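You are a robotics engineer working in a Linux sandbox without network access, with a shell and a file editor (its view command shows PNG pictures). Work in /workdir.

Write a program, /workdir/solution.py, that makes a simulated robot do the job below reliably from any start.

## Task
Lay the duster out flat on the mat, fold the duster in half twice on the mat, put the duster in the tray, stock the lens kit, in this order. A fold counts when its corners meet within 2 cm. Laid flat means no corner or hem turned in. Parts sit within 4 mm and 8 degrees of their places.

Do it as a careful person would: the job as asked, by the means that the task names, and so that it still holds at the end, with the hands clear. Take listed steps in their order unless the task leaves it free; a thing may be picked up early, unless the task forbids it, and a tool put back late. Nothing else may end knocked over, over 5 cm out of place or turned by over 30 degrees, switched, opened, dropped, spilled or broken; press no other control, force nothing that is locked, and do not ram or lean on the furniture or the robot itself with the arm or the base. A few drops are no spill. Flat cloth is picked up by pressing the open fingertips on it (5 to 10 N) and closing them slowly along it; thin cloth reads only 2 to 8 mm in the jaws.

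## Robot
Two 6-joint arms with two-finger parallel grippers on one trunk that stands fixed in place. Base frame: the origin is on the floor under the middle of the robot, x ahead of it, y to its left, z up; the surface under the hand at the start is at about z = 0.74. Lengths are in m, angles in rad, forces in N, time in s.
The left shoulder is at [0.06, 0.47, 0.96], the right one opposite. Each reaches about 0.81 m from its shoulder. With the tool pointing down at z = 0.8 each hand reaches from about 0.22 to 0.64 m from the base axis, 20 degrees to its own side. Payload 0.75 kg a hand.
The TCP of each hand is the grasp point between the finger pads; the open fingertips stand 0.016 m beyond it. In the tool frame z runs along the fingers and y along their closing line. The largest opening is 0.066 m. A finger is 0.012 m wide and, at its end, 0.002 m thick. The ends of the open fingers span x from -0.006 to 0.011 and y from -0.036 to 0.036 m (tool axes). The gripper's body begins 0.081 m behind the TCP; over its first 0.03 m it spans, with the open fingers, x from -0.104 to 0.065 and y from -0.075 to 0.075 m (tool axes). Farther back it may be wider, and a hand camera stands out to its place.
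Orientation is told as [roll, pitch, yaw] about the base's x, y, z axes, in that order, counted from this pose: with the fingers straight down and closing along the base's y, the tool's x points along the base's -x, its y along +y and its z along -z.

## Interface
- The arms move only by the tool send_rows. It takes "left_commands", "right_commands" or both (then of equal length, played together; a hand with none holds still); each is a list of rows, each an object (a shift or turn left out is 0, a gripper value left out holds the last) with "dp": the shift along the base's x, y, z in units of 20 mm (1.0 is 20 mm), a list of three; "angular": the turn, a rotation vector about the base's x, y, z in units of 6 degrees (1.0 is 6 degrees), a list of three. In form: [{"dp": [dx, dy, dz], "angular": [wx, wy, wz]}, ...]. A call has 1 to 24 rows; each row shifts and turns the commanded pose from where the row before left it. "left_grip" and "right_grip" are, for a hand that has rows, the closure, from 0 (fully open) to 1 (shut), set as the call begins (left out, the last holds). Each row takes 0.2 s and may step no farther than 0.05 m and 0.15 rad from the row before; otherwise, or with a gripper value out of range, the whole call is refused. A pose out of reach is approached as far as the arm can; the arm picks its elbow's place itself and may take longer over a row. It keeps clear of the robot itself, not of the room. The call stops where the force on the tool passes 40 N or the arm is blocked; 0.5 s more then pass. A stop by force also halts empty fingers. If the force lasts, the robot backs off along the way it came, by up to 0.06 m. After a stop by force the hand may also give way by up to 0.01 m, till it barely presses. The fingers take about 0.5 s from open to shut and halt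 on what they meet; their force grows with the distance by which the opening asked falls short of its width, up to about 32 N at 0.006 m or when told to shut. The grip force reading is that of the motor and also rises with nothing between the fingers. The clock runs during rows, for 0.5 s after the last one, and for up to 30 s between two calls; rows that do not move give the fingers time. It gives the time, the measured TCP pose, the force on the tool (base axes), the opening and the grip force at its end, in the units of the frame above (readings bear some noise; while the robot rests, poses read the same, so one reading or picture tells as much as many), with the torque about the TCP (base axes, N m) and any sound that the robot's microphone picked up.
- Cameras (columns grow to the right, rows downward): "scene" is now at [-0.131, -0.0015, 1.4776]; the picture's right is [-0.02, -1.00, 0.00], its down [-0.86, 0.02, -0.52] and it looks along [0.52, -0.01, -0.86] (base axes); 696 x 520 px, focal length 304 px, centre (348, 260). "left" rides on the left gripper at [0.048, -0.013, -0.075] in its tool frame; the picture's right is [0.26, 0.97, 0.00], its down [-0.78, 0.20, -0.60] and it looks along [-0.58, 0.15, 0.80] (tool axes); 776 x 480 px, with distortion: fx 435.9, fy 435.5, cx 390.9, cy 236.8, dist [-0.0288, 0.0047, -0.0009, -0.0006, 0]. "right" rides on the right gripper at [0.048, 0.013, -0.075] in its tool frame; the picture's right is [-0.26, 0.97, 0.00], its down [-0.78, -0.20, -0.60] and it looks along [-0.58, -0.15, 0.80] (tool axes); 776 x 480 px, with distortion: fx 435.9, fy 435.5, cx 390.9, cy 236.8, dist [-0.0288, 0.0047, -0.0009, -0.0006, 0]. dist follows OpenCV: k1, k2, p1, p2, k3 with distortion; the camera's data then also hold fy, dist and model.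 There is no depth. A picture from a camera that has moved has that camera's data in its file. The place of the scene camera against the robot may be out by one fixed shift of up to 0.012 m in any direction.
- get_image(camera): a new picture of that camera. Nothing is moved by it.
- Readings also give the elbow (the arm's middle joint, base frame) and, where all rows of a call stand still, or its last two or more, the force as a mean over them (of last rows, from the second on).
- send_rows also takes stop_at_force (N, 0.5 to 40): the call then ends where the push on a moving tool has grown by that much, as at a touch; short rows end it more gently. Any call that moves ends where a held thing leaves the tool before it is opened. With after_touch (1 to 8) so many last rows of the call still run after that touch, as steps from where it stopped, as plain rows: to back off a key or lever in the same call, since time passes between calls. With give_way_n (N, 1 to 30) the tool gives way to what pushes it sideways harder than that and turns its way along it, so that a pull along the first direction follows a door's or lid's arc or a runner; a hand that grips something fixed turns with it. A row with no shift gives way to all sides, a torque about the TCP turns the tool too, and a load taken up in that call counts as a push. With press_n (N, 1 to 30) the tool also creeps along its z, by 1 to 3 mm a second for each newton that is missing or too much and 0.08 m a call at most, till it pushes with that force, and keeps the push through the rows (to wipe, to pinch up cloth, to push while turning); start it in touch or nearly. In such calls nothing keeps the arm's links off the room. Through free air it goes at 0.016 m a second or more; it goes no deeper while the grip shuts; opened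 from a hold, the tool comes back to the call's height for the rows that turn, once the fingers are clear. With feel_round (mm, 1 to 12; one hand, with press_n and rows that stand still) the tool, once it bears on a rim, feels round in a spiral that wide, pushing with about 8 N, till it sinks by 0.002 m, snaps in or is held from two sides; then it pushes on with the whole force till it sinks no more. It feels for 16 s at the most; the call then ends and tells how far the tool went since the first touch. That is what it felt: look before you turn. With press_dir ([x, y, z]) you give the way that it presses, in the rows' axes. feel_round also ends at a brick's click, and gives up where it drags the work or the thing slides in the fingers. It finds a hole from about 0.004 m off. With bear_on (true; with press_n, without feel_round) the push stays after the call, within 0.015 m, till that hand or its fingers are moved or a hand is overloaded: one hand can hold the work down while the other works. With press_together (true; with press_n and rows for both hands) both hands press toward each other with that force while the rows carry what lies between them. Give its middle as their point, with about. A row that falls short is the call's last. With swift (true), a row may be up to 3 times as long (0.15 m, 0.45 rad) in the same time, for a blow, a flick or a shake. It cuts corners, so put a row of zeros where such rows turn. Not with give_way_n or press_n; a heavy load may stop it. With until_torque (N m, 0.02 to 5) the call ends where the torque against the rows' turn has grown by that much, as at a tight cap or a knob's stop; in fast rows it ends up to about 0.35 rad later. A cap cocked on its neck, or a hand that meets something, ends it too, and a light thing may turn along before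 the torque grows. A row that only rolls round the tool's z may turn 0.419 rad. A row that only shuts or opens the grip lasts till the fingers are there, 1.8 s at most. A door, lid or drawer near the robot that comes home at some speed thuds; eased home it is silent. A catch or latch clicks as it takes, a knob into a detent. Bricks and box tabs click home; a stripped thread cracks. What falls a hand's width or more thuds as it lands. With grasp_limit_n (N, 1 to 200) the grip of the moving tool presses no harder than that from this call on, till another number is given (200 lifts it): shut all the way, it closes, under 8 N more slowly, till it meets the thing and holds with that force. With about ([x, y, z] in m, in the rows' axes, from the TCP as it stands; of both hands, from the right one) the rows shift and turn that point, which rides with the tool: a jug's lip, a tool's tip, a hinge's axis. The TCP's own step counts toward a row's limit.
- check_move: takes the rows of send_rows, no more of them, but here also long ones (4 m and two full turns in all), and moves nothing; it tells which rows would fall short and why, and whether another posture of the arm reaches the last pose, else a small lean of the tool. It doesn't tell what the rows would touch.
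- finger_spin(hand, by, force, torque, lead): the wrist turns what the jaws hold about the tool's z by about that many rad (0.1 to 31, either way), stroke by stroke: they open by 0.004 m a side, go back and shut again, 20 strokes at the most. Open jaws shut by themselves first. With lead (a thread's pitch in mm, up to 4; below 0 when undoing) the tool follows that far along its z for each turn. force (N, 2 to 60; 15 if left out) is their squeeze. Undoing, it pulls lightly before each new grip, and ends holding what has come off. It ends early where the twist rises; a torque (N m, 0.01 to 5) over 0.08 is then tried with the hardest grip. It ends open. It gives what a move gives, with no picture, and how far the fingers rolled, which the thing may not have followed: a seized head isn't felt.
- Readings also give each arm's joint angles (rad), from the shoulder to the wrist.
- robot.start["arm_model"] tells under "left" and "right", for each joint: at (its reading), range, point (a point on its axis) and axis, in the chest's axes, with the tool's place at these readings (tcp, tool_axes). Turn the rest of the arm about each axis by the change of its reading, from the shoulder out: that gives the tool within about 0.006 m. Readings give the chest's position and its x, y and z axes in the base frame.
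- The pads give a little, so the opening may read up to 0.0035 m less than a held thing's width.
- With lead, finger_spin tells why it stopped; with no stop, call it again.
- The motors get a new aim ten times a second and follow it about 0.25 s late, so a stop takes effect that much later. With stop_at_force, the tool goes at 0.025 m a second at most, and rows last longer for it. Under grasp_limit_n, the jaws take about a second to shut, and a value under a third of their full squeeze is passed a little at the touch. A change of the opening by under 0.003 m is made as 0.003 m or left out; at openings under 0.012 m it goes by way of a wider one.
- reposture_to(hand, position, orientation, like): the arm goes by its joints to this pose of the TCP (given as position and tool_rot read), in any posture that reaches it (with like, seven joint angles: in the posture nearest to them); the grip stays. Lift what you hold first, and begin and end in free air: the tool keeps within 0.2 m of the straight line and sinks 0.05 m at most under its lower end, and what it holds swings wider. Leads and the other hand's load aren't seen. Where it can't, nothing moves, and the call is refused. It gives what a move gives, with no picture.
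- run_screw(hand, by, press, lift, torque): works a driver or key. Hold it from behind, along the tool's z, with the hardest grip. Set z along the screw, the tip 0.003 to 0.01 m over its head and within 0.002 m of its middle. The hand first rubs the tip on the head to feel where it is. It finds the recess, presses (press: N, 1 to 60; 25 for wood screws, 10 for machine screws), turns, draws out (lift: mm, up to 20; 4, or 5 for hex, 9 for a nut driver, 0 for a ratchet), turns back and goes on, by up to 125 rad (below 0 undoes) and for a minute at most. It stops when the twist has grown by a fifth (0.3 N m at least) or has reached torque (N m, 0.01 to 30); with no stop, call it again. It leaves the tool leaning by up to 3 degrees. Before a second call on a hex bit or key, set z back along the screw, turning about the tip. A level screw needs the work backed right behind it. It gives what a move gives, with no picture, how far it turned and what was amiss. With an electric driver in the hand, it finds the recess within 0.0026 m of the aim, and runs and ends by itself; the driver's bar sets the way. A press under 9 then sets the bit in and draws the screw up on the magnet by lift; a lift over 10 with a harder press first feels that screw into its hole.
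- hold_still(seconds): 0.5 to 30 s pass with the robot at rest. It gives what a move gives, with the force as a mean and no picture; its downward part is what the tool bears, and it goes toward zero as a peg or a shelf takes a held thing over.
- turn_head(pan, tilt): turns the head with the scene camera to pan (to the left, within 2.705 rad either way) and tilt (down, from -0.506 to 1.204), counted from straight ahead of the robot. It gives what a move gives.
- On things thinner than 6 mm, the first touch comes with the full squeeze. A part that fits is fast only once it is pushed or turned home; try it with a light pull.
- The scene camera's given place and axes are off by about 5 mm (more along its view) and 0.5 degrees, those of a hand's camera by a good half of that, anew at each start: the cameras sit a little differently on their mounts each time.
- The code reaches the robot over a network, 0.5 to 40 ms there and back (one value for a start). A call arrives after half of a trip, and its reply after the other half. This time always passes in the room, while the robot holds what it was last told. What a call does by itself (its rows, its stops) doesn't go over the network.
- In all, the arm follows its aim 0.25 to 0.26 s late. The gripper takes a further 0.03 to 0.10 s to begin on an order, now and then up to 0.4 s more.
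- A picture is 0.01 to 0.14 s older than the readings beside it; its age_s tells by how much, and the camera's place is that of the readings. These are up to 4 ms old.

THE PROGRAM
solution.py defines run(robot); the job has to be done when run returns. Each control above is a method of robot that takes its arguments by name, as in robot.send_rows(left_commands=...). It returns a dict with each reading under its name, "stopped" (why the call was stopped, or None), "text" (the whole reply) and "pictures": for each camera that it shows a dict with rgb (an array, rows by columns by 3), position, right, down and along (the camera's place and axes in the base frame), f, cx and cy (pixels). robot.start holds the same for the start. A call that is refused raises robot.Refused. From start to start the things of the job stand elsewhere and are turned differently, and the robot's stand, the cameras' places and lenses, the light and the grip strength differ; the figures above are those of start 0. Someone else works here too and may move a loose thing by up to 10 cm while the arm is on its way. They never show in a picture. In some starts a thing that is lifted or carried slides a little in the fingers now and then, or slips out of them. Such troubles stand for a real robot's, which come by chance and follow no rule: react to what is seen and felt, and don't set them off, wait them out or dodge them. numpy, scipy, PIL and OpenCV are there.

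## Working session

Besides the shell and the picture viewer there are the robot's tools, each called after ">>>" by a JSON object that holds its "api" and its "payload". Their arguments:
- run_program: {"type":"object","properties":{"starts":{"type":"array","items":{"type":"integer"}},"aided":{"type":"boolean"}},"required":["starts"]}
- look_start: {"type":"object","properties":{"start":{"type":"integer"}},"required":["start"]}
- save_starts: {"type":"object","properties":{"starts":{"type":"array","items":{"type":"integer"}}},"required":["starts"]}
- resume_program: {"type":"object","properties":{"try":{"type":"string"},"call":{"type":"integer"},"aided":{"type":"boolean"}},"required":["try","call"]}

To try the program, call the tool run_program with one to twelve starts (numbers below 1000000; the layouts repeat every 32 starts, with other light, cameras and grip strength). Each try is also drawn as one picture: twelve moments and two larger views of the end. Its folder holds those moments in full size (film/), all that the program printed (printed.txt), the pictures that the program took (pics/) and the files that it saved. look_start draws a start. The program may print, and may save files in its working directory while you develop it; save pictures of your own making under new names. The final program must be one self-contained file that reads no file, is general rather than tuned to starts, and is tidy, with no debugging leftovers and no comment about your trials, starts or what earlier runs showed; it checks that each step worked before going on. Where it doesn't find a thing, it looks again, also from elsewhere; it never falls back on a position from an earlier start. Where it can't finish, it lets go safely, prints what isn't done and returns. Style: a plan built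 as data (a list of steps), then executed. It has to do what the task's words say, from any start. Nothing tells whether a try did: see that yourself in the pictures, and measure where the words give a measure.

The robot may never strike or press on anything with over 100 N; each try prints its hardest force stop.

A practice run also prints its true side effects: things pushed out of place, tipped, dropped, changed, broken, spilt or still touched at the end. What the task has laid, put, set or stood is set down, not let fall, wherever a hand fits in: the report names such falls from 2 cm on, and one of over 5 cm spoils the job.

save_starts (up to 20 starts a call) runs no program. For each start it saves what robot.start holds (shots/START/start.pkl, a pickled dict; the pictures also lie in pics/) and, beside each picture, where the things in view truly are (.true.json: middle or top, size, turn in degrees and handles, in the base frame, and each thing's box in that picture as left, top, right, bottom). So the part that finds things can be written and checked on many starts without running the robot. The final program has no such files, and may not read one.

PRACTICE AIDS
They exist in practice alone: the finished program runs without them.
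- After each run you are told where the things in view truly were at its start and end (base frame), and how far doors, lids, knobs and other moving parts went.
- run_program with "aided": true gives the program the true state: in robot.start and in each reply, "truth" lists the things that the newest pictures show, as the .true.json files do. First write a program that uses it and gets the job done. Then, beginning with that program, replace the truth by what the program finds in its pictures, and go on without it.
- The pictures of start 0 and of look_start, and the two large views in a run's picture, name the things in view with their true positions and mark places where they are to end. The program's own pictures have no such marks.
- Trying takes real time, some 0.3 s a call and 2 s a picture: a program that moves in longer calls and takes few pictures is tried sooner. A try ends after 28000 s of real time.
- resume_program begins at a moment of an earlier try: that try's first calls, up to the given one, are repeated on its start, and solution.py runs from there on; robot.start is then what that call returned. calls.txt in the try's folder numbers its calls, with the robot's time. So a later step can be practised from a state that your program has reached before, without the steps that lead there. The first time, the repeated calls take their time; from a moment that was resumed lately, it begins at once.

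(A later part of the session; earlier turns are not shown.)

View /workdir/pics/a.png

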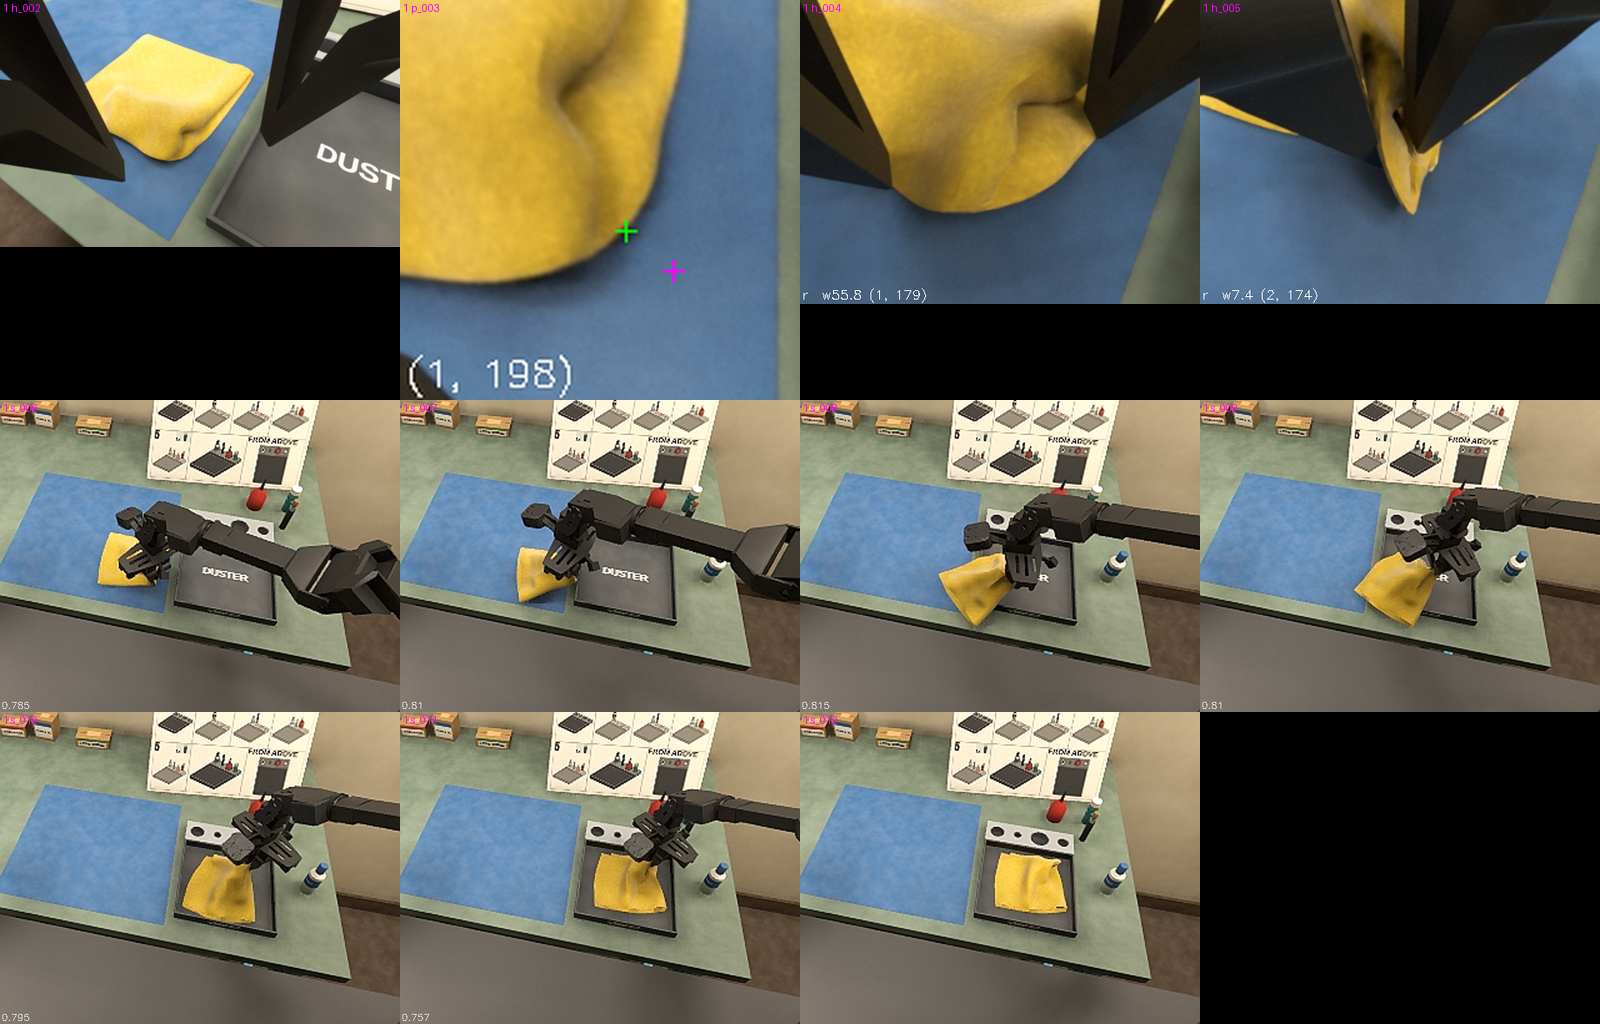

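```bash
cd /workdir && for s in 0 1 2 4 5 8 12 30; do echo "--- $s"; grep -hE 'ROUND|pic s_|pic v_|LAY|Failed|Error' runs/022_start$s/log.txt | sed -E 's/ rt [0-9]+//; s/  pic //; s/ None//g; s/\[None, None\]//; s/\[None\]//' | tr '\n' ';' | cut -c1-900; echo; done; sed -n 1,60p src/75_kitsight.py; grep -n "^def \|^[A-Z_]* =" src/75_kitsight.py src/80_kit.py; cat dev/k2.py
```

```text
--- 0
ROUND 16.2 [] 0;v_001 start A=0.0195;ROUND 36.6 ['left'] 0;s_005 D=0.465 A=0.042 ;v_006 trailed A=0.0327;ROUND 69.5 ['left', 'right'] 0;s_010 D=0.164 A=0.040 [None,];LAY 0.3005 0.1636 0.03 0.5073;v_011 laid A=0.0373;ROUND 107.6 ['left', 'right'] 1;s_015 D=0.370 A=0.024 [None,];ROUND 122.7 ['left'] 1;s_016 D=0.394 A=0.016 ;v_017 trailed A=0.0222;v_018 trailed A=0.0222;v_019 trailed A=0.0223;v_020 trailed A=0.0223;ROUND 164.7 ['left', 'right'] 0;s_024 D=0.181 A=0.015 [None,];LAY 0.4375 0.1809 -0.0972 0.5246;v_025 laid A=0.0150;ROUND 184.1 [] 1;v_026 start A=0.0235;ROUND 208.0 ['left'] 1;s_030 D=0.368 A=0.028 ;v_031 trailed A=0.0404;v_032 trailed A=0.0476;v_033 trailed A=0.0484;ROUND 240.6 ['left', 'right'] 0;s_037 D=0.421 A=0.047 [None,];LAY 0.4458 0.4207 -0.1055 0.7212;v_038 laid A=0.0432;ROUND 283.4 ['left', 'right'] 1;s_042 D=0.320 A=0.028 [None,];ROUND 291.0 ['left'] 1;s_043 D=0.395 A=

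--- 1
ROUND 16.0 [] 0;v_001 start A=0.0183;ROUND 40.6 ['left'] 0;s_005 D=0.445 A=0.055 ;v_006 trailed A=0.0371;ROUND 73.2 ['left', 'right'] 0;s_010 D=0.311 A=0.102 [None,];LAY 0.2912 0.3106 0.0294 0.6262;v_011 open A=0.0717;s_018 D=0.292 A=0.093 [None,];LAY 0.2618 0.2917 0.0294 0.6262;v_019 draw A=0.0746;v_020 draw A=0.0923;v_021 draw A=0.0895;v_022 draw A=0.0879;v_023 flat? A=0.0876;    raise Failed("not flat")  #D;<run_path>.Failed: not flat;

--- 2
ROUND 16.3 [] 0;v_001 start A=0.0198;ROUND 37.8 ['left'] 0;s_005 D=0.143 A=0.008 ;v_006 trailed A=0.0072;v_007 trailed A=0.0103;v_008 trailed A=0.0119;ROUND 100.4 ['left'] 0;s_018 D=0.202 A=0.019 ;v_019 trailed A=0.0121;ROUND 161.2 ['left'] 0;s_029 D=0.175 A=0.013 ;v_030 trailed A=0.0092;ROUND 216.2 ['left'] 0;s_040 D=0.143 A=0.008 ;v_041 trailed A=0.0081;v_042 trailed A=0.0125;v_043 trailed A=0.0134;ROUND 277.7 ['left'] 0;s_053 D=0.198 A=0.016 ;v_054 trailed A=0.0113;ROUND 349.0 ['left'] 0;s_064 D=0.146 A=0.008 ;v_065 trailed A=0.0072;v_066 trailed A=0.0102;v_067 trailed A=0.0115;v_068 trailed A=0.0127;ROUND 419.1 ['left'] 0;s_078 D=0.146 A=0.009 ;v_079 trailed A=0.0064;v_080 trailed A=0.0078;v_081 trailed A=0.0099;v_082 trailed A=0.0101;ROUND 475.8 ['left'] 0;s_090 D=0.143 A=0.009 ;v_091 trailed A=0.0068;v_092 trailed A=0.0096;v_093 trailed A=0.0111;v_094 trailed A=0.0128;ROUND 512.7 [

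--- 4
ROUND 16.6 [] 0;v_001 start A=0.0218;ROUND 37.7 ['left'] 0;s_005 D=0.384 A=0.043 ;v_006 trailed A=0.0315;ROUND 101.4 ['left', 'right'] 0;s_016 D=0.182 A=0.044 [None,];LAY 0.2073 0.1816 0.033 0.5286;v_017 laid A=0.0373;ROUND 138.8 ['left', 'right'] 1;s_021 D=0.212 A=0.055 [None,];ROUND 148.4 ['left'] 1;s_022 D=0.413 A=0.039 ;v_023 trailed A=0.0298;ROUND 187.3 ['left', 'right'] 0;s_027 D=0.248 A=0.053 [None,];LAY 0.2233 0.2484 0.033 0.5954;v_028 laid A=0.0336;ROUND 227.8 ['left', 'right'] 1;s_032 D=0.234 A=0.072 [None,];LAY 0.3137 0.234 0.023 0.6318;v_033 open A=0.0306;ROUND 321.8 ['left'] 0;s_046 D=0.425 A=0.039 ;v_047 trailed A=0.0331;ROUND 354.0 ['left', 'right'] 0;s_051 D=0.183 A=0.050 [None,];LAY 0.3972 0.1833 0.033 0.5302;v_052 laid A=0.0384;ROUND 396.6 ['left', 'right'] 1;s_056 D=0.319 A=0.088 [None,];LAY 0.2357 0.3188 0.023 0.6318;v_057 open A=0.0744;s_064 D=0.292 A=0.096 [None,];L

--- 5
ROUND 16.1 [] 0;v_001 start A=0.0189;ROUND 35.2 ['left'] 0;s_005 D=0.357 A=0.045 ;v_006 trailed A=0.0269;ROUND 51.8 ['left'] 0;s_008 D=0.352 A=0.045 ;v_009 trailed A=0.0281;ROUND 92.7 ['right'] 0;s_013 D=0.279 A=0.059 ;LAY 0.0 0.2787 0.0376 0.6184;v_014 laid A=0.0151;ROUND 124.5 ['left', 'right'] 0;s_018 D=0.196 A=0.055 [None,];LAY 0.366 0.1956 0.0376 0.5353;v_019 laid A=0.0421;ROUND 167.5 ['left', 'right'] 1;s_023 D=0.282 A=0.064 [None,];LAY 0.261 0.2815 0.0276 0.6278;    raise Failed("the duster is not in sight");<run_path>.Failed: the duster is not in sight;

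--- 8
ROUND 16.5 [] 0;v_001 start A=0.0187;ROUND 41.2 ['left'] 0;s_005 D=0.214 A=0.021 ;v_006 trailed A=0.0183;v_007 trailed A=0.0216;v_008 trailed A=0.0238;v_009 trailed A=0.0240;ROUND 80.1 ['right'] 0;s_013 D=0.307 A=0.025 ;LAY 0.0 0.3072 0.0927 0.5634;v_014 laid A=0.0079;ROUND 92.7 [] 0;v_015 start A=0.0346;ROUND 115.7 ['left'] 0;s_019 D=0.271 A=0.026 ;v_020 trailed A=0.0278;v_021 trailed A=0.0307;v_022 trailed A=0.0372;v_023 trailed A=0.0430;ROUND 163.8 ['left', 'right'] 0;s_030 D=0.179 A=0.051 [None,];LAY 0.3513 0.1793 0.0927 0.5634;v_031 laid A=0.0420;ROUND 211.6 ['left', 'right'] 1;s_035 D=0.290 A=0.099 [None,];LAY 0.2705 0.2904 0.0827 0.5744;v_036 open A=0.0794;s_043 D=0.293 A=0.103 [None,];LAY 0.2363 0.2927 0.0827 0.5744;v_044 draw A=0.0762;v_045 draw A=0.0848;v_046 draw A=0.0904;v_047 draw A=0.0914;v_048 flat? A=0.0962;    raise Failed("not flat")  #D;<run_path>.Failed: not flat;

--- 12
ROUND 16.3 [] 0;v_001 start A=0.0212;ROUND 39.2 ['left'] 0;s_005 D=0.359 A=0.033 ;v_006 trailed A=0.0202;ROUND 73.5 ['right'] 0;s_010 D=0.224 A=0.030 ;LAY 0.0 0.224 0.03 0.5723;v_011 laid A=0.0134;ROUND 101.9 ['left', 'right'] 0;s_015 D=0.140 A=0.042 [None,];LAY 0.3467 0.15 0.03 0.4983;v_016 laid A=0.0348;ROUND 126.8 [] 1;v_017 start A=0.0424;ROUND 151.3 ['left'] 1;s_021 D=0.408 A=0.044 ;v_022 trailed A=0.0239;ROUND 180.0 ['left', 'right'] 0;s_026 D=0.174 A=0.040 [None,];LAY 0.2547 0.174 0.03 0.5223;v_027 laid A=0.0404;ROUND 217.4 ['left', 'right'] 1;s_031 D=0.420 A=0.029 [None,];ROUND 230.6 ['left'] 1;s_032 D=0.441 A=0.019 ;v_033 trailed A=0.0216;v_034 trailed A=0.0215;v_035 trailed A=0.0215;v_036 trailed A=0.0216;ROUND 268.9 ['left', 'right'] 0;s_040 D=0.305 A=0.024 [None,];LAY 0.363 0.3049 0.026 0.6292;v_041 laid A=0.0148;ROUND 307.0 ['left', 'right'] 1;s_045 D=0.172 A=0.042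 [None,];R

--- 30
ROUND 15.9 [] 0;v_001 start A=0.0227;ROUND 37.0 ['left'] 0;s_005 D=0.292 A=0.031 ;v_006 trailed A=0.0269;v_007 trailed A=0.0303;v_008 trailed A=0.0327;ROUND 55.7 ['left'] 0;s_010 D=0.294 A=0.031 ;v_011 trailed A=0.0286;v_012 trailed A=0.0344;v_013 trailed A=0.0355;ROUND 77.2 ['left'] 0;s_015 D=0.291 A=0.031 ;v_016 trailed A=0.0292;v_017 trailed A=0.0332;v_018 trailed A=0.0338;ROUND 98.5 ['left'] 0;s_020 D=0.286 A=0.030 ;v_021 trailed A=0.0259;v_022 trailed A=0.0317;v_023 trailed A=0.0329;v_024 trailed A=0.0332;ROUND 133.8 ['left', 'right'] 0;s_028 D=0.206 A=0.047 [None,];LAY 0.2559 0.2055 0.1313 0.5165;v_029 laid A=0.0279;ROUND 184.3 ['left', 'right'] 1;s_036 D=0.279 A=0.080 [None,];LAY 0.2351 0.2792 0.1213 0.5294;v_037 open A=0.0461;s_044 D=0.296 A=0.095 [None,];LAY 0.1955 0.2962 0.1213 0.5294;v_045 draw A=0.0621;v_046 draw A=0.0759;v_047 draw A=0.0839;v_048 draw A=0.0850;v_049 flat? A=



# ---------------------------------------------------------------- seeing the lens kit

@dataclass
class Part:
    """A round part, made of bands (top, radius at the bottom, radius at the top, colour) from its foot up.

    hole is the place of its hole, to the left of the rack's middle; it is held at one of the heights grips,
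    with the force squeeze.
    """
    name: str
    hole: float
    grips: tuple
    squeeze: float
    bands: list

    @property
    def radius(self):
        return self.bands[0][1]

    @property
    def height(self):
        return self.bands[-1][0]

    def slices(self, spacing):
        """Rows of (height, radius, slope, band), about that far apart."""
        rows, bottom = [], 0
        for band, (top, lower, upper, _) in enumerate(self.bands):
            count = max(1, round((top - bottom) / spacing))
            rows += [(bottom + share * (top - bottom), lower + share * (upper - lower), (upper - lower) / (top - bottom), band)
                     for share in (np.arange(count) + 0.5) / count]
            bottom = top
        return np.array(rows)


WHITE, BLUE, BLACK, BROWN = (200, 190, 165), (38, 57, 76), (25, 26, 20), (95, 70, 45)
RED, TEAL = (135, 38, 28), (31, 63, 53)
KIT = [
    Part("lens spray bottle", 0.0797, (0.045, 0.054), 25,
         [(0.0283, 0.016, 0.016, None), (0.054, 0.0164, 0.0164, BLUE), (0.0622, 0.016, 0.016, WHITE),
          (0.0716, 0.016, 0.009, WHITE), (0.095, 0.009, 0.009, BLUE)]),
    Part("lens brush", 0.029, (0.047, 0.058), 25,
         [(0.0682, 0.008, 0.008, BLACK), (0.0785, 0.0066, 0.0066, None), (0.095, 0.0056, 0.008, BROWN),
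          (0.1, 0.008, 0.0053, BROWN)]),
    Part("air blower", -0.026, (0.04,), 14,
         [(0.045, 0.021, 0.021, RED), (0.0645, 0.021, 0.008, RED), (0.099, 0.0045, 0.0023, BLACK)]),
    Part("swab tube", -0.0832, (0.045, 0.06), 22,
         [(0.0294, 0.012, 0.012, TEAL), (0.0514, 0.0123, 0.0123, TEAL), (0.0636, 0.012, 0.012, TEAL),
          (0.0782, 0.012, 0.012, WHITE), (0.08, 0.012, 0.0102, None)]),
]
RACK_TOP, HOLE_FLOOR, HOLE_EDGE = 0.764, 0.744, 0.0023
RACK_HALF = np.array([0.032, 0.108])


def facing(view, feet, axes):
    """For parts with these feet and axes: the ways to the camera and sideways, and the camera's distance and height."""
    sight = view.position - feet
    height = np.sum(sight * axes, axis=-1, keepdims=True)
    front = sight - height * axes
src/75_kitsight.py:39:KIT = [
src/75_kitsight.py:53:RACK_HALF = np.array([0.032, 0.108])
src/75_kitsight.py:56:def facing(view, feet, axes):
src/75_kitsight.py:65:def colour_match(view, part, feet):
src/75_kitsight.py:87:def axes_of(values):
src/75_kitsight.py:92:def part_in(view, part, foot, axis, spread, squeeze=1.0):
src/75_kitsight.py:115:def placed(points, places):
src/75_kitsight.py:123:def rack_edges(inset):
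src/75_kitsight.py:132:def rack_match(view):
src/75_kitsight.py:143:def rack_in(view, rack, spread):
src/75_kitsight.py:148:def hole_of(part, rack):
src/75_kitsight.py:152:def find_rack(view, mat):
src/75_kitsight.py:162:def find_parts(views, rack, doubtful=()):
src/80_kit.py:5:RIGHT = ["right"]
src/80_kit.py:7:OUT_OF_SIGHT = (0.22, -0.52, 1.05, -10, 12, 0)
src/80_kit.py:8:LOOKOUTS = [(0.25, -0.30, 0.98, 10, 12, 2), (0.42, -0.42, 0.96, 40, 10, 8), (0.40, -0.12, 0.96, -25, 10, -4)]
src/80_kit.py:9:SEARCH = [np.zeros(2)] * 2 + [0.002 * towards(angle) for angle in (225, 135, 315, 45)]
src/80_kit.py:12:def gripper_shape(opening):
src/80_kit.py:21:def clearance(pose, shape, others):
src/80_kit.py:28:def upright_grip(point, yaw, tilt):
src/80_kit.py:32:def plan_grip(part, foot, hole, others):
src/80_kit.py:55:def opening_for(part):
src/80_kit.py:59:def raised(pose, z):
src/80_kit.py:63:def hop(rig, pose, over=OVER_PARTS, **options):
src/80_kit.py:69:def look_at(rig, point, wrist, standing, opening):
src/80_kit.py:80:def take_stock(rig, mat, doubtful, again):
src/80_kit.py:96:def held_part(rig, part, grip):
src/80_kit.py:108:IN_HAND = np.array([0.002, 0.002, 0.002, 0.025, 0.025])
src/80_kit.py:109:ON_TABLE = np.array([0.005, 0.005, 0.003, 0.008, 0.008])
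src/80_kit.py:112:def has_part(rig, part):
src/80_kit.py:116:def take_part(rig, part, foot, pose):
src/80_kit.py:137:def sight_hole(rig, part, grip, rack):
src/80_kit.py:149:def seat_part(rig, part, grip, rack, wrist):
src/80_kit.py:182:def let_go_of(rig, part):
src/80_kit.py:187:def stand_on_table(rig, part, grip, foot, wrist):
src/80_kit.py:196:def rack_from_near(rig, part, rack, wrist, standing):
src/80_kit.py:205:def part_from_near(rig, part, foot, wrist, standing):
src/80_kit.py:215:def stock(rig, mat, part):
MAXCALLS[0]=330
def run(robot):
    rig=Rig(robot); mat=survey(rig); rig.park()
    for part in KIT:
        stock(rig,mat,part); log('RESULT',rig.state['time'],part.name,true_gap(part))
    take_stock(rig,mat,[],False)
```

```bash
cd /workdir && sed -n 148,175p src/75_kitsight.py; sed -n 1,10p src/80_kit.py; sed -n 78,95p src/80_kit.py; sed -n 205,246p src/80_kit.py; python3 dev/m.py 022_start0,022_start4 8 220 v,s 0 45 2>&1 | tail -1 || true; cat dev/m.py
```

```text
def hole_of(part, rack):
    return placed(np.array([[0, part.hole]]), rack)[0, 0]


def find_rack(view, mat):
    """The rack's place anywhere to the right of the mat, or None."""
    places = grid_round([mat[0] + 0.08, mat[1] - 0.34, RACK_TOP, 0], [0.13, 0.13, 0, 15], [0.006, 0.006, 1, 5])
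    score = rack_match(view)
    guess = places[np.argmax(np.concatenate([score(some, 0.004) for some in np.array_split(places, 8)]))]
    rack, quality = rack_in(view, guess, np.array([0.004, 0.004, 0.0001, 2]))
    log("RACK", rack, quality, score(guess[None], 0.004))  #D
    return rack if score(guess[None], 0.004)[0] > 0.3 else None


def find_parts(views, rack, doubtful=()):
    """The likeliest foot of every part, on the table or in its hole; doubtful holds (part, foot) found wrong."""
    feet = grid_round([0.53, rack[1] - 0.13, TABLE], [0.29, 0.27, 0], [0.004, 0.003, 1])
    ahead, aside = ((feet[:, :2] - rack[:2]) @ np.c_[towards(rack[3]), towards(rack[3] + 90)]).T
    feet = feet[(ahead > RACK_HALF[0]) | (aside < -RACK_HALF[1]) | (ahead < -0.04)]
    found = {}
    for part in sorted(KIT, key=lambda part: -part.radius):
        places = np.vstack([grid_round(at(hole_of(part, rack), HOLE_FLOOR), [0.008, 0.006, 0], [0.004, 0.003, 1]), feet])
        taken = list(found.values()) + [foot for name, foot in doubtful if name == part.name]
        places = places[np.all([norm(places - foot, axis=1) > 0.028 for foot in taken + [np.zeros(3)]], axis=0)]
        scores = sum(np.maximum(colour_match(view, part, places), 0) for view in views)
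        found[part.name] = places[np.argmax(scores)]
        log("PART", part.name, found[part.name], scores.max(), TRUTH.get(part.name, {}).get("centre"))  #D
    return found


# ---------------------------------------------------------------- stocking the lens kit

RIGHT = ["right"]
OVER_PARTS, CARRYING = 0.89, 0.925
OUT_OF_SIGHT = (0.22, -0.52, 1.05, -10, 12, 0)
LOOKOUTS = [(0.25, -0.30, 0.98, 10, 12, 2), (0.42, -0.42, 0.96, 40, 10, 8), (0.40, -0.12, 0.96, -25, 10, -4)]
SEARCH = [np.zeros(2)] * 2 + [0.002 * towards(angle) for angle in (225, 135, 315, 45)]



def take_stock(rig, mat, doubtful, again):
    """The rack's place and the parts' feet; again adds views from the hand to that of the head."""
    views = []
    for pose in LOOKOUTS[:3 * again]:
        hop(rig, np.array(pose), grip={"right": FULL_OPENING})
        views.append(rig.look("right"))
    hop(rig, np.array(OUT_OF_SIGHT), CARRYING)
    views.insert(0, rig.look("scene"))
    save("s", views[0].rgb[150:400, 380:660], scale=2)  #D
    for view in views:
        rack = find_rack(view, mat)
        if rack is not None:
            return rack, find_parts(views, rack, doubtful)
    return None, {}


def part_from_near(rig, part, foot, wrist, standing):
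    """The foot of a part as seen from above where it was taken to stand, or None."""
    view = look_at(rig, foot + 0.03 * UP, wrist, standing, FULL_OPENING)
    places = grid_round(foot, [0.04, 0.04, 0], [0.003, 0.003, 1])
    match = colour_match(view, part, places)
    seen, axis, quality = part_in(view, part, places[np.argmax(match)], UP, ON_TABLE)
    kp(view, part, seen, axis, f"see q{quality:.2f} m{match.max():.2f} {((seen - foot) * 1000).round()}")  #D
    return seen if quality > 0.3 else None


def stock(rig, mat, part):
    """Take a part from the table and stand it in its hole in the rack."""
    doubtful = []
    for attempt in range(6):
        rack, feet = take_stock(rig, mat, doubtful, attempt > 2)
        if rack is None:
            continue
        foot = feet[part.name]
        if norm(foot - at(hole_of(part, rack), HOLE_FLOOR)) < 0.012:
            return
        standing = [(other, feet[other.name]) for other in KIT]
        take, put = plan_grip(part, foot, hole_of(part, rack), [other for other in standing if other[0] is not part])
        near_rack = rack_from_near(rig, part, rack, put[3:], standing)
        if near_rack is None:
            continue
        near_foot = part_from_near(rig, part, foot, take[3:], standing)
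        if near_foot is None:
            doubtful = doubtful[-1:] + [(part.name, foot)]
            continue
        grip = take_part(rig, part, near_foot, take + np.r_[near_foot - foot, 0, 0, 0])
        moved = 0
        for _ in range(3 * (grip is not None)):
            grip, seated = seat_part(rig, part, grip, near_rack + moved, put[3:])
            if seated:
                return let_go_of(rig, part)
            if not has_part(rig, part):
                break
            now = take_stock(rig, mat, [], False)[0]
            moved = 0 if now is None else now - rack
        if grip is not None and has_part(rig, part):
            stand_on_table(rig, part, grip, near_foot, take[3:])
    raise Failed(f"the {part.name} is not in its hole")
ValueError: max() iterable argument is empty
import sys,glob,os,re
from PIL import Image, ImageDraw
# m.py run cols width prefixes [first last] : montage in shooting order; cols=0 gives one row per start
run,cols,w,pre=sys.argv[1],int(sys.argv[2]),int(sys.argv[3]),sys.argv[4].split(',')
lo,hi=(int(sys.argv[5]),int(sys.argv[6])) if len(sys.argv)>5 else (0,999)
ds=[d for r in run.split(',') for d in sorted(glob.glob('/workdir/runs/'+(r+'_*' if '_' not in r else r.replace('_','_start'))),key=lambda d:int(d.split('start')[1]))]
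num=lambda f:int(f[-7:-4])
rows=[sorted([f for p in pre for f in glob.glob(f'{d}/{p}_[0-9][0-9][0-9].png') if lo<=num(f)<=hi],key=num) for d in ds]
if cols: rows=[r[i:i+cols] for r in rows for i in range(0,len(r),cols)]
rows=[r for r in rows if r]
def load(f):
    im=Image.open(f).convert('RGB'); im=im.resize((w,int(im.size[1]*w/im.size[0])),Image.LANCZOS)
    ImageDraw.Draw(im).text((3,2),f.split('start')[1].replace('/',' ')[:-4],fill=(255,0,255)); return im
ims=[[load(f) for f in r] for r in rows]; hs=[max(i.size[1] for i in r) for r in ims]
W=Image.new('RGB',(w*max(map(len,rows)),sum(hs)))
for y,r in enumerate(ims):
    for x,im in enumerate(r): W.paste(im,(x*w,sum(hs[:y])))
W.save('/workdir/pics/a.png'); print(W.size)
```

```bash
cd /workdir && python3 dev/m.py 022_4,022_12 9 210 v,s 0 70
```

```text
(1890, 1260)
```

View /workdir/pics/a.png

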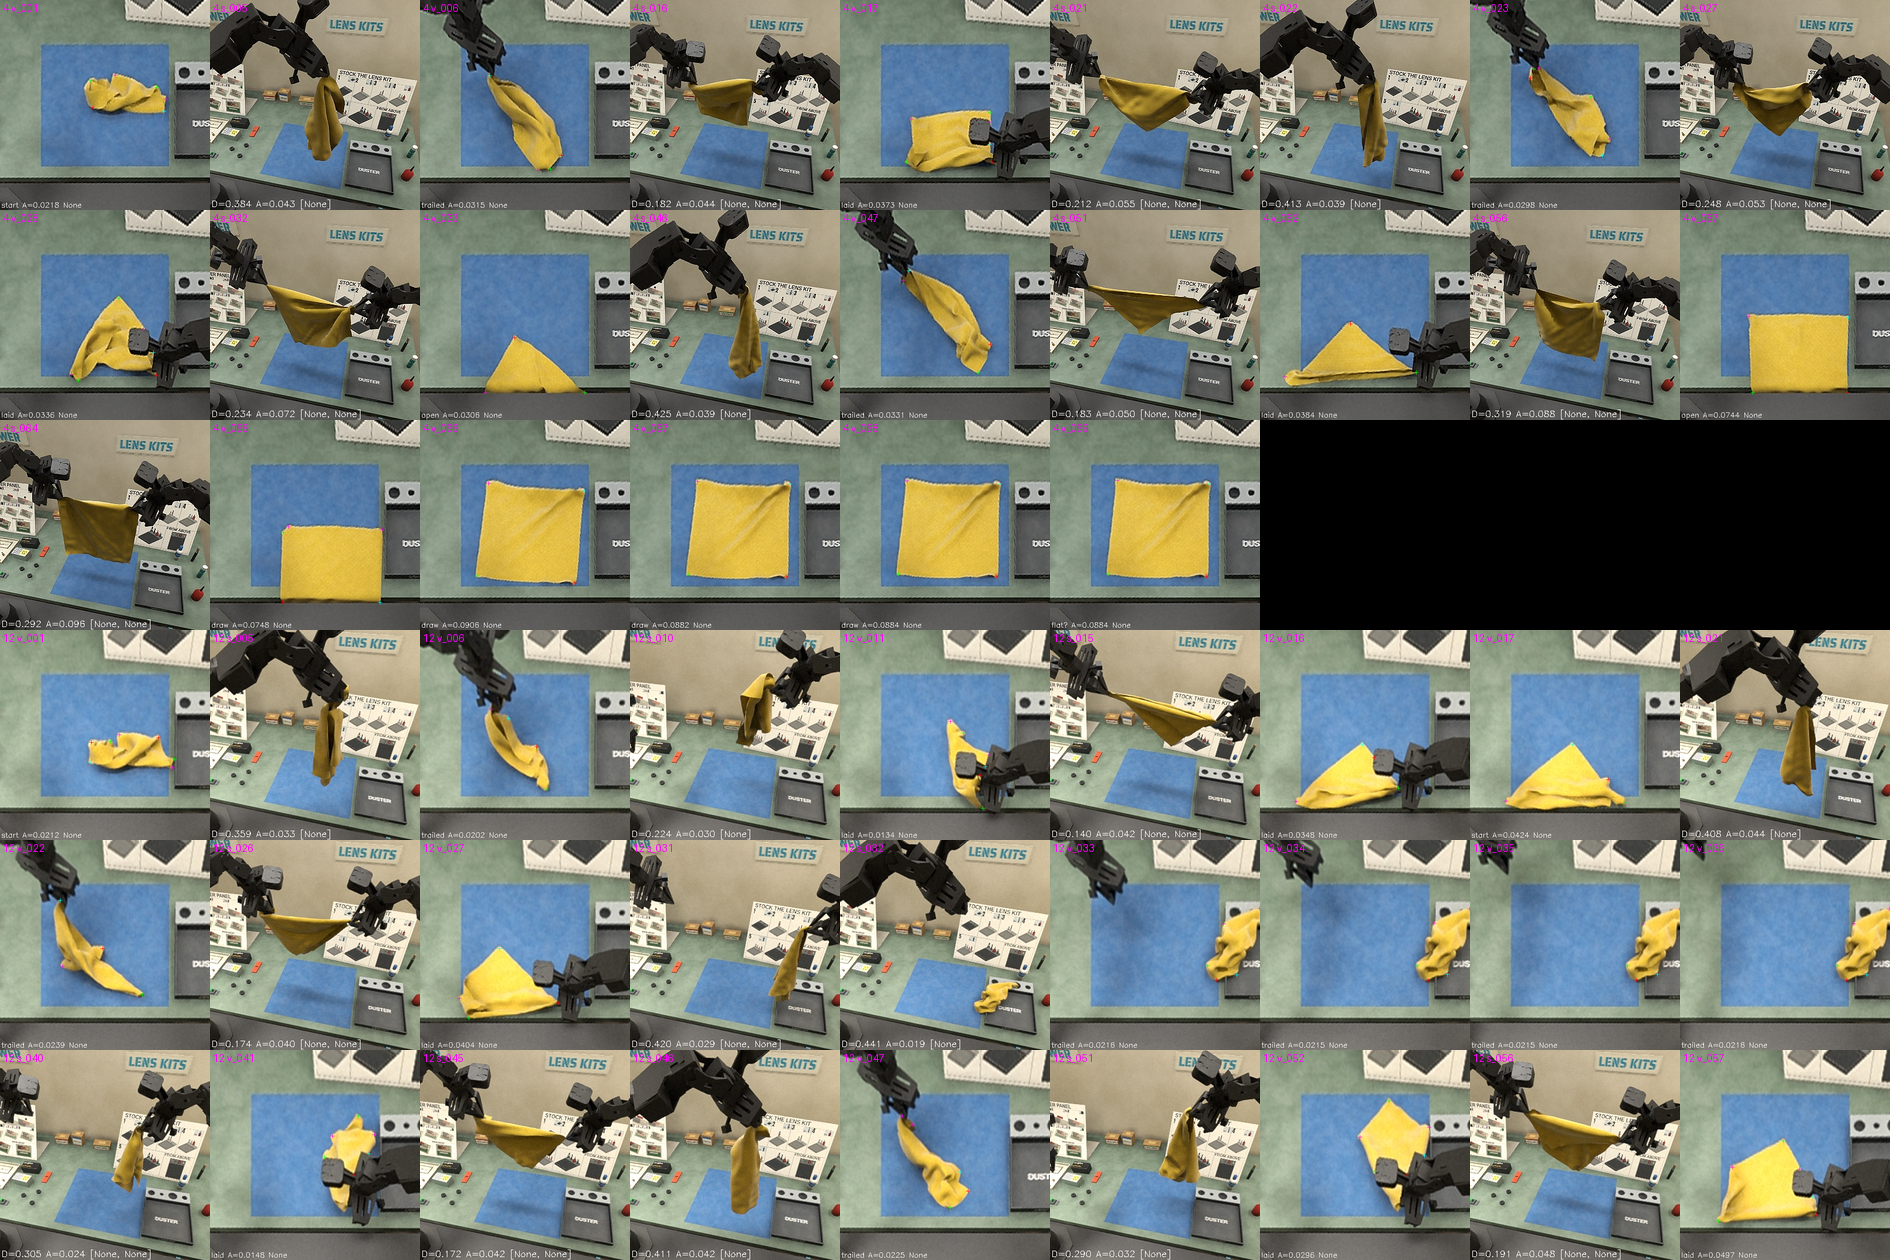

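```bash
cd /workdir && awk '/pic v_027/{f=1} f{print} /pic s_032/{exit}' runs/022_start12/log.txt | cut -c1-250 | tail -22; echo; awk '/pic v_006/{f=1} f{print} /pic s_010/{exit}' runs/022_start12/log.txt | cut -c1-230 | tail -16; grep -v "^ *$" runs/022_start12/printed.txt | head; grep -c . runs/022_start12/calls.txt
```

```text
  > 157 210.7 l [0.441, 0.222, 0.757] [2, 0, 0] F[-0.1, -0.1, 8.0] w0.0476/0.0  
level {'left': 0.2798} {'left': [0.258, 0.7411]}
  pic h_029 l  w47.6 None rt 550
  > 159 216.3 l [0.442, 0.221, 0.757] [2, 0, 0] F[-0.4, 0.9, 9.5] w0.001/0.3  
  > 160 217.4 l [0.436, 0.224, 0.798] [2, -2, 1] F[-0.4, -0.7, -1.5] w0.001/0.0  
  pic h_030 l  w1.0 None rt 569
PINCH left 0.048 [2.0002, 0] 0.001 None
ROUND 217.4 ['left', 'right'] 1
  > 162 221.8 l [0.431, 0.235, 1.164] [85, 29, -15] F[0.6, 0.2, -1.0] w0.001/0.1 r [0.425, 0.006, 1.149] [85, 27, 35] F[-1.1, 0.7, -0.5] w0.012/28.2  
  > 163 225.3 l [0.432, 0.293, 1.175] [85, 30, -15] F[3.1, -2.1, 2.9] w0.001/0.0 r [0.424, -0.053, 1.154] [85, 28, 36] F[2.8, 1.7, 1.4] w0.012/28.1  
stretch 0.2162 0.3337
  > 164 228.9 l [0.434, 0.353, 1.178] [86, 31, -16] F[2.0, -1.6, 1.6] w0.001/0.1 r [0.422, -0.113, 1.155] [85, 28, 37] F[2.2, 3.6, 1.3] w0.012/27.9  
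stretch 0.3337 0.4529
  pic s_031 D=0.420 A=0.029 [None, None] rt 593
  > 166 229.9 r [0.422, -0.113, 1.155] [85, 28, 37] F[1.9, 2.9, 1.0] w0.03/0.0  
  > 167 230.6 r [0.422, -0.113, 1.155] [85, 28, 37] F[1.8, 2.7, 1.6] w0.03/0.1  
ROUND 230.6 ['left'] 1
  > 168 233.7 r [0.248, -0.33, 1.065] [31, 10, 4] F[0.5, 0.9, 1.6] w0.03/0.1  
  > 169 239.1 l [0.346, 0.127, 1.229] [-12, 24, -26] F[2.7, -3.1, 3.6] w0.001/0.0  
  > 170 240.8 l [0.312, 0.056, 1.247] [-45, 34, -35] F[0.0, 0.1, 0.6] w0.001/0.1  
  > 171 242.1 l [0.312, 0.056, 1.247] [-45, 34, -35] F[0.4, 0.7, 0.2] w0.001/0.1  
  pic s_032 D=0.441 A=0.019 [None] rt 603

  > 51 63.6 r [0.336, 0.088, 0.761] [28, 9, 9] F[-0.5, -1.3, 10.5] w0.0488/2.4  
  > 52 64.7 r [0.335, 0.088, 0.76] [29, 10, 7] F[-1.8, -5.2, 3.8] w0.048/0.0  
  > 53 65.8 r [0.335, 0.089, 0.76] [29, 11, 6] F[-4.6, -8.7, 8.9] w0.0484/1.4  
level {'right': 0.2361} {'right': [0.4783, 0.7443]}
  pic h_008 r  w48.4 None rt 162
  > 55 67.4 r [0.335, 0.091, 0.76] [29, 11, 6] F[-0.6, 1.2, 9.8] w0.0032/28.7  
  > 56 68.5 r [0.331, 0.084, 0.788] [29, 10, 4] F[0.2, 0.5, -0.8] w0.0032/29.3  
  pic h_009 r  w3.2 None rt 182
PINCH right 0.048 [29.411, 12] 0.0032 None
  > 58 69.5 l [0.491, 0.197, 0.824] [-30, 9, -6] F[-2.3, 0.8, 0.8] w0.03/0.0  
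  > 59 70.4 l [0.488, 0.199, 0.848] [-30, 8, -5] F[-0.1, 0.4, -2.4] w0.03/0.1  
  > 60 73.5 l [0.258, 0.446, 1.071] [-10, 12, 0] F[0.1, -0.1, 1.4] w0.03/0.1  
ROUND 73.5 ['right'] 0
  > 61 76.9 r [0.432, 0.012, 1.223] [86, 32, 46] F[3.0, 4.0, 2.5] w0.003/28.6  
  > 62 78.2 r [0.432, 0.012, 1.225] [86, 32, 46] F[2.9, 5.0, 2.5] w0.003/29.4  
  pic s_010 D=0.224 A=0.030 [None] rt 220
EXC
304
```

```bash
cd /workdir && for s in 0 1 2 4 5 8 12 30; do echo -n "$s: "; grep -h '^PINCH' runs/022_start$s/log.txt | awk '{printf "%s%d/t%s:%.1f ", substr($2,1,1), $3*1000, $5, $6*1000}' | tr -d ']'; echo; tail -3 runs/022_start$s/log.txt | grep -o 'rt [0-9]*' | tail -1; done; grep -ho 'rt [0-9]*' runs/022_start0/log.txt | tail -1; grep '^  >' runs/022_start0/log.txt | tail -1 | cut -c1-30
```

```text
0: l48/t0:1.8 r48/t0:2.1 l48/t0:0.7 r48/t0:2.5 l48/t3:2.3 r48/t0:0.7 l48/t0:2.8 r48/t0:2.1 l48/t0:0.0 l56/t0:2.3 r48/t3:2.1 
1: l48/t0:1.9 r48/t18:1.9 l48/t0:2.2 r48/t12:1.9 
2: l48/t0:2.5 r48/t0:0.0 r56/t0:0.0 r64/t0:0.0 r48/t0:0.0 r56/t0:0.0 r64/t0:0.0 r48/t18:0.0 r56/t18:0.0 r64/t18:0.0 r48/t0:0.0 r56/t0:0.0 r64/t0:0.0 r48/t6:0.0 r56/t6:0.0 r64/t6:0.0 r48/t0:0.0 r56/t0:0.0 r64/t0:0.0 r48/t0:0.0 r56/t0:0.0 r48/t0:0.0 r48/t0:0.0 r56/t0:0.0 r64/t0:0.0 r48/t0:0.0 r56/t0:0.0 r64/t0:0.0 r48/t0:1.8 l48/t0:0.0 l56/t0:0.0 l64/t0:0.0 
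4: l48/t18:1.7 r48/t21:0.0 r56/t21:0.0 r64/t21:2.0 l48/t0:2.0 r48/t24:2.4 l48/t0:1.9 l48/t0:2.2 r48/t0:0.0 r56/t0:0.0 r64/t0:0.0 r48/t18:1.9 l48/t0:1.9 l48/t0:2.4 r48/t18:2.0 
5: l48/t0:2.9 r48/t24:2.1 l48/t30:2.0 l48/t0:2.0 
8: l48/t0:4.3 r48/t42:2.2 l48/t0:6.5 r48/t24:0.0 r56/t24:1.7 l48/t0:1.0 l48/t0:1.9 r48/t30:1.9 
12: l48/t0:1.8 r48/t12:3.2 l48/t0:12.4 l48/t0:2.0 r48/t0:12.2 l48/t0:1.0 r48/t0:1.8 l48/t42:2.2 r48/t21:2.2 l48/t0:2.2 l48/t0:1.8 
30: l48/t0:2.3 r48/t36:1.6 l48/t0:0.0 l56/t0:2.0 l48/t0:2.7 r48/t33:2.0 
rt 971
  > 295 426.7 r [0.315, 0.048,
```

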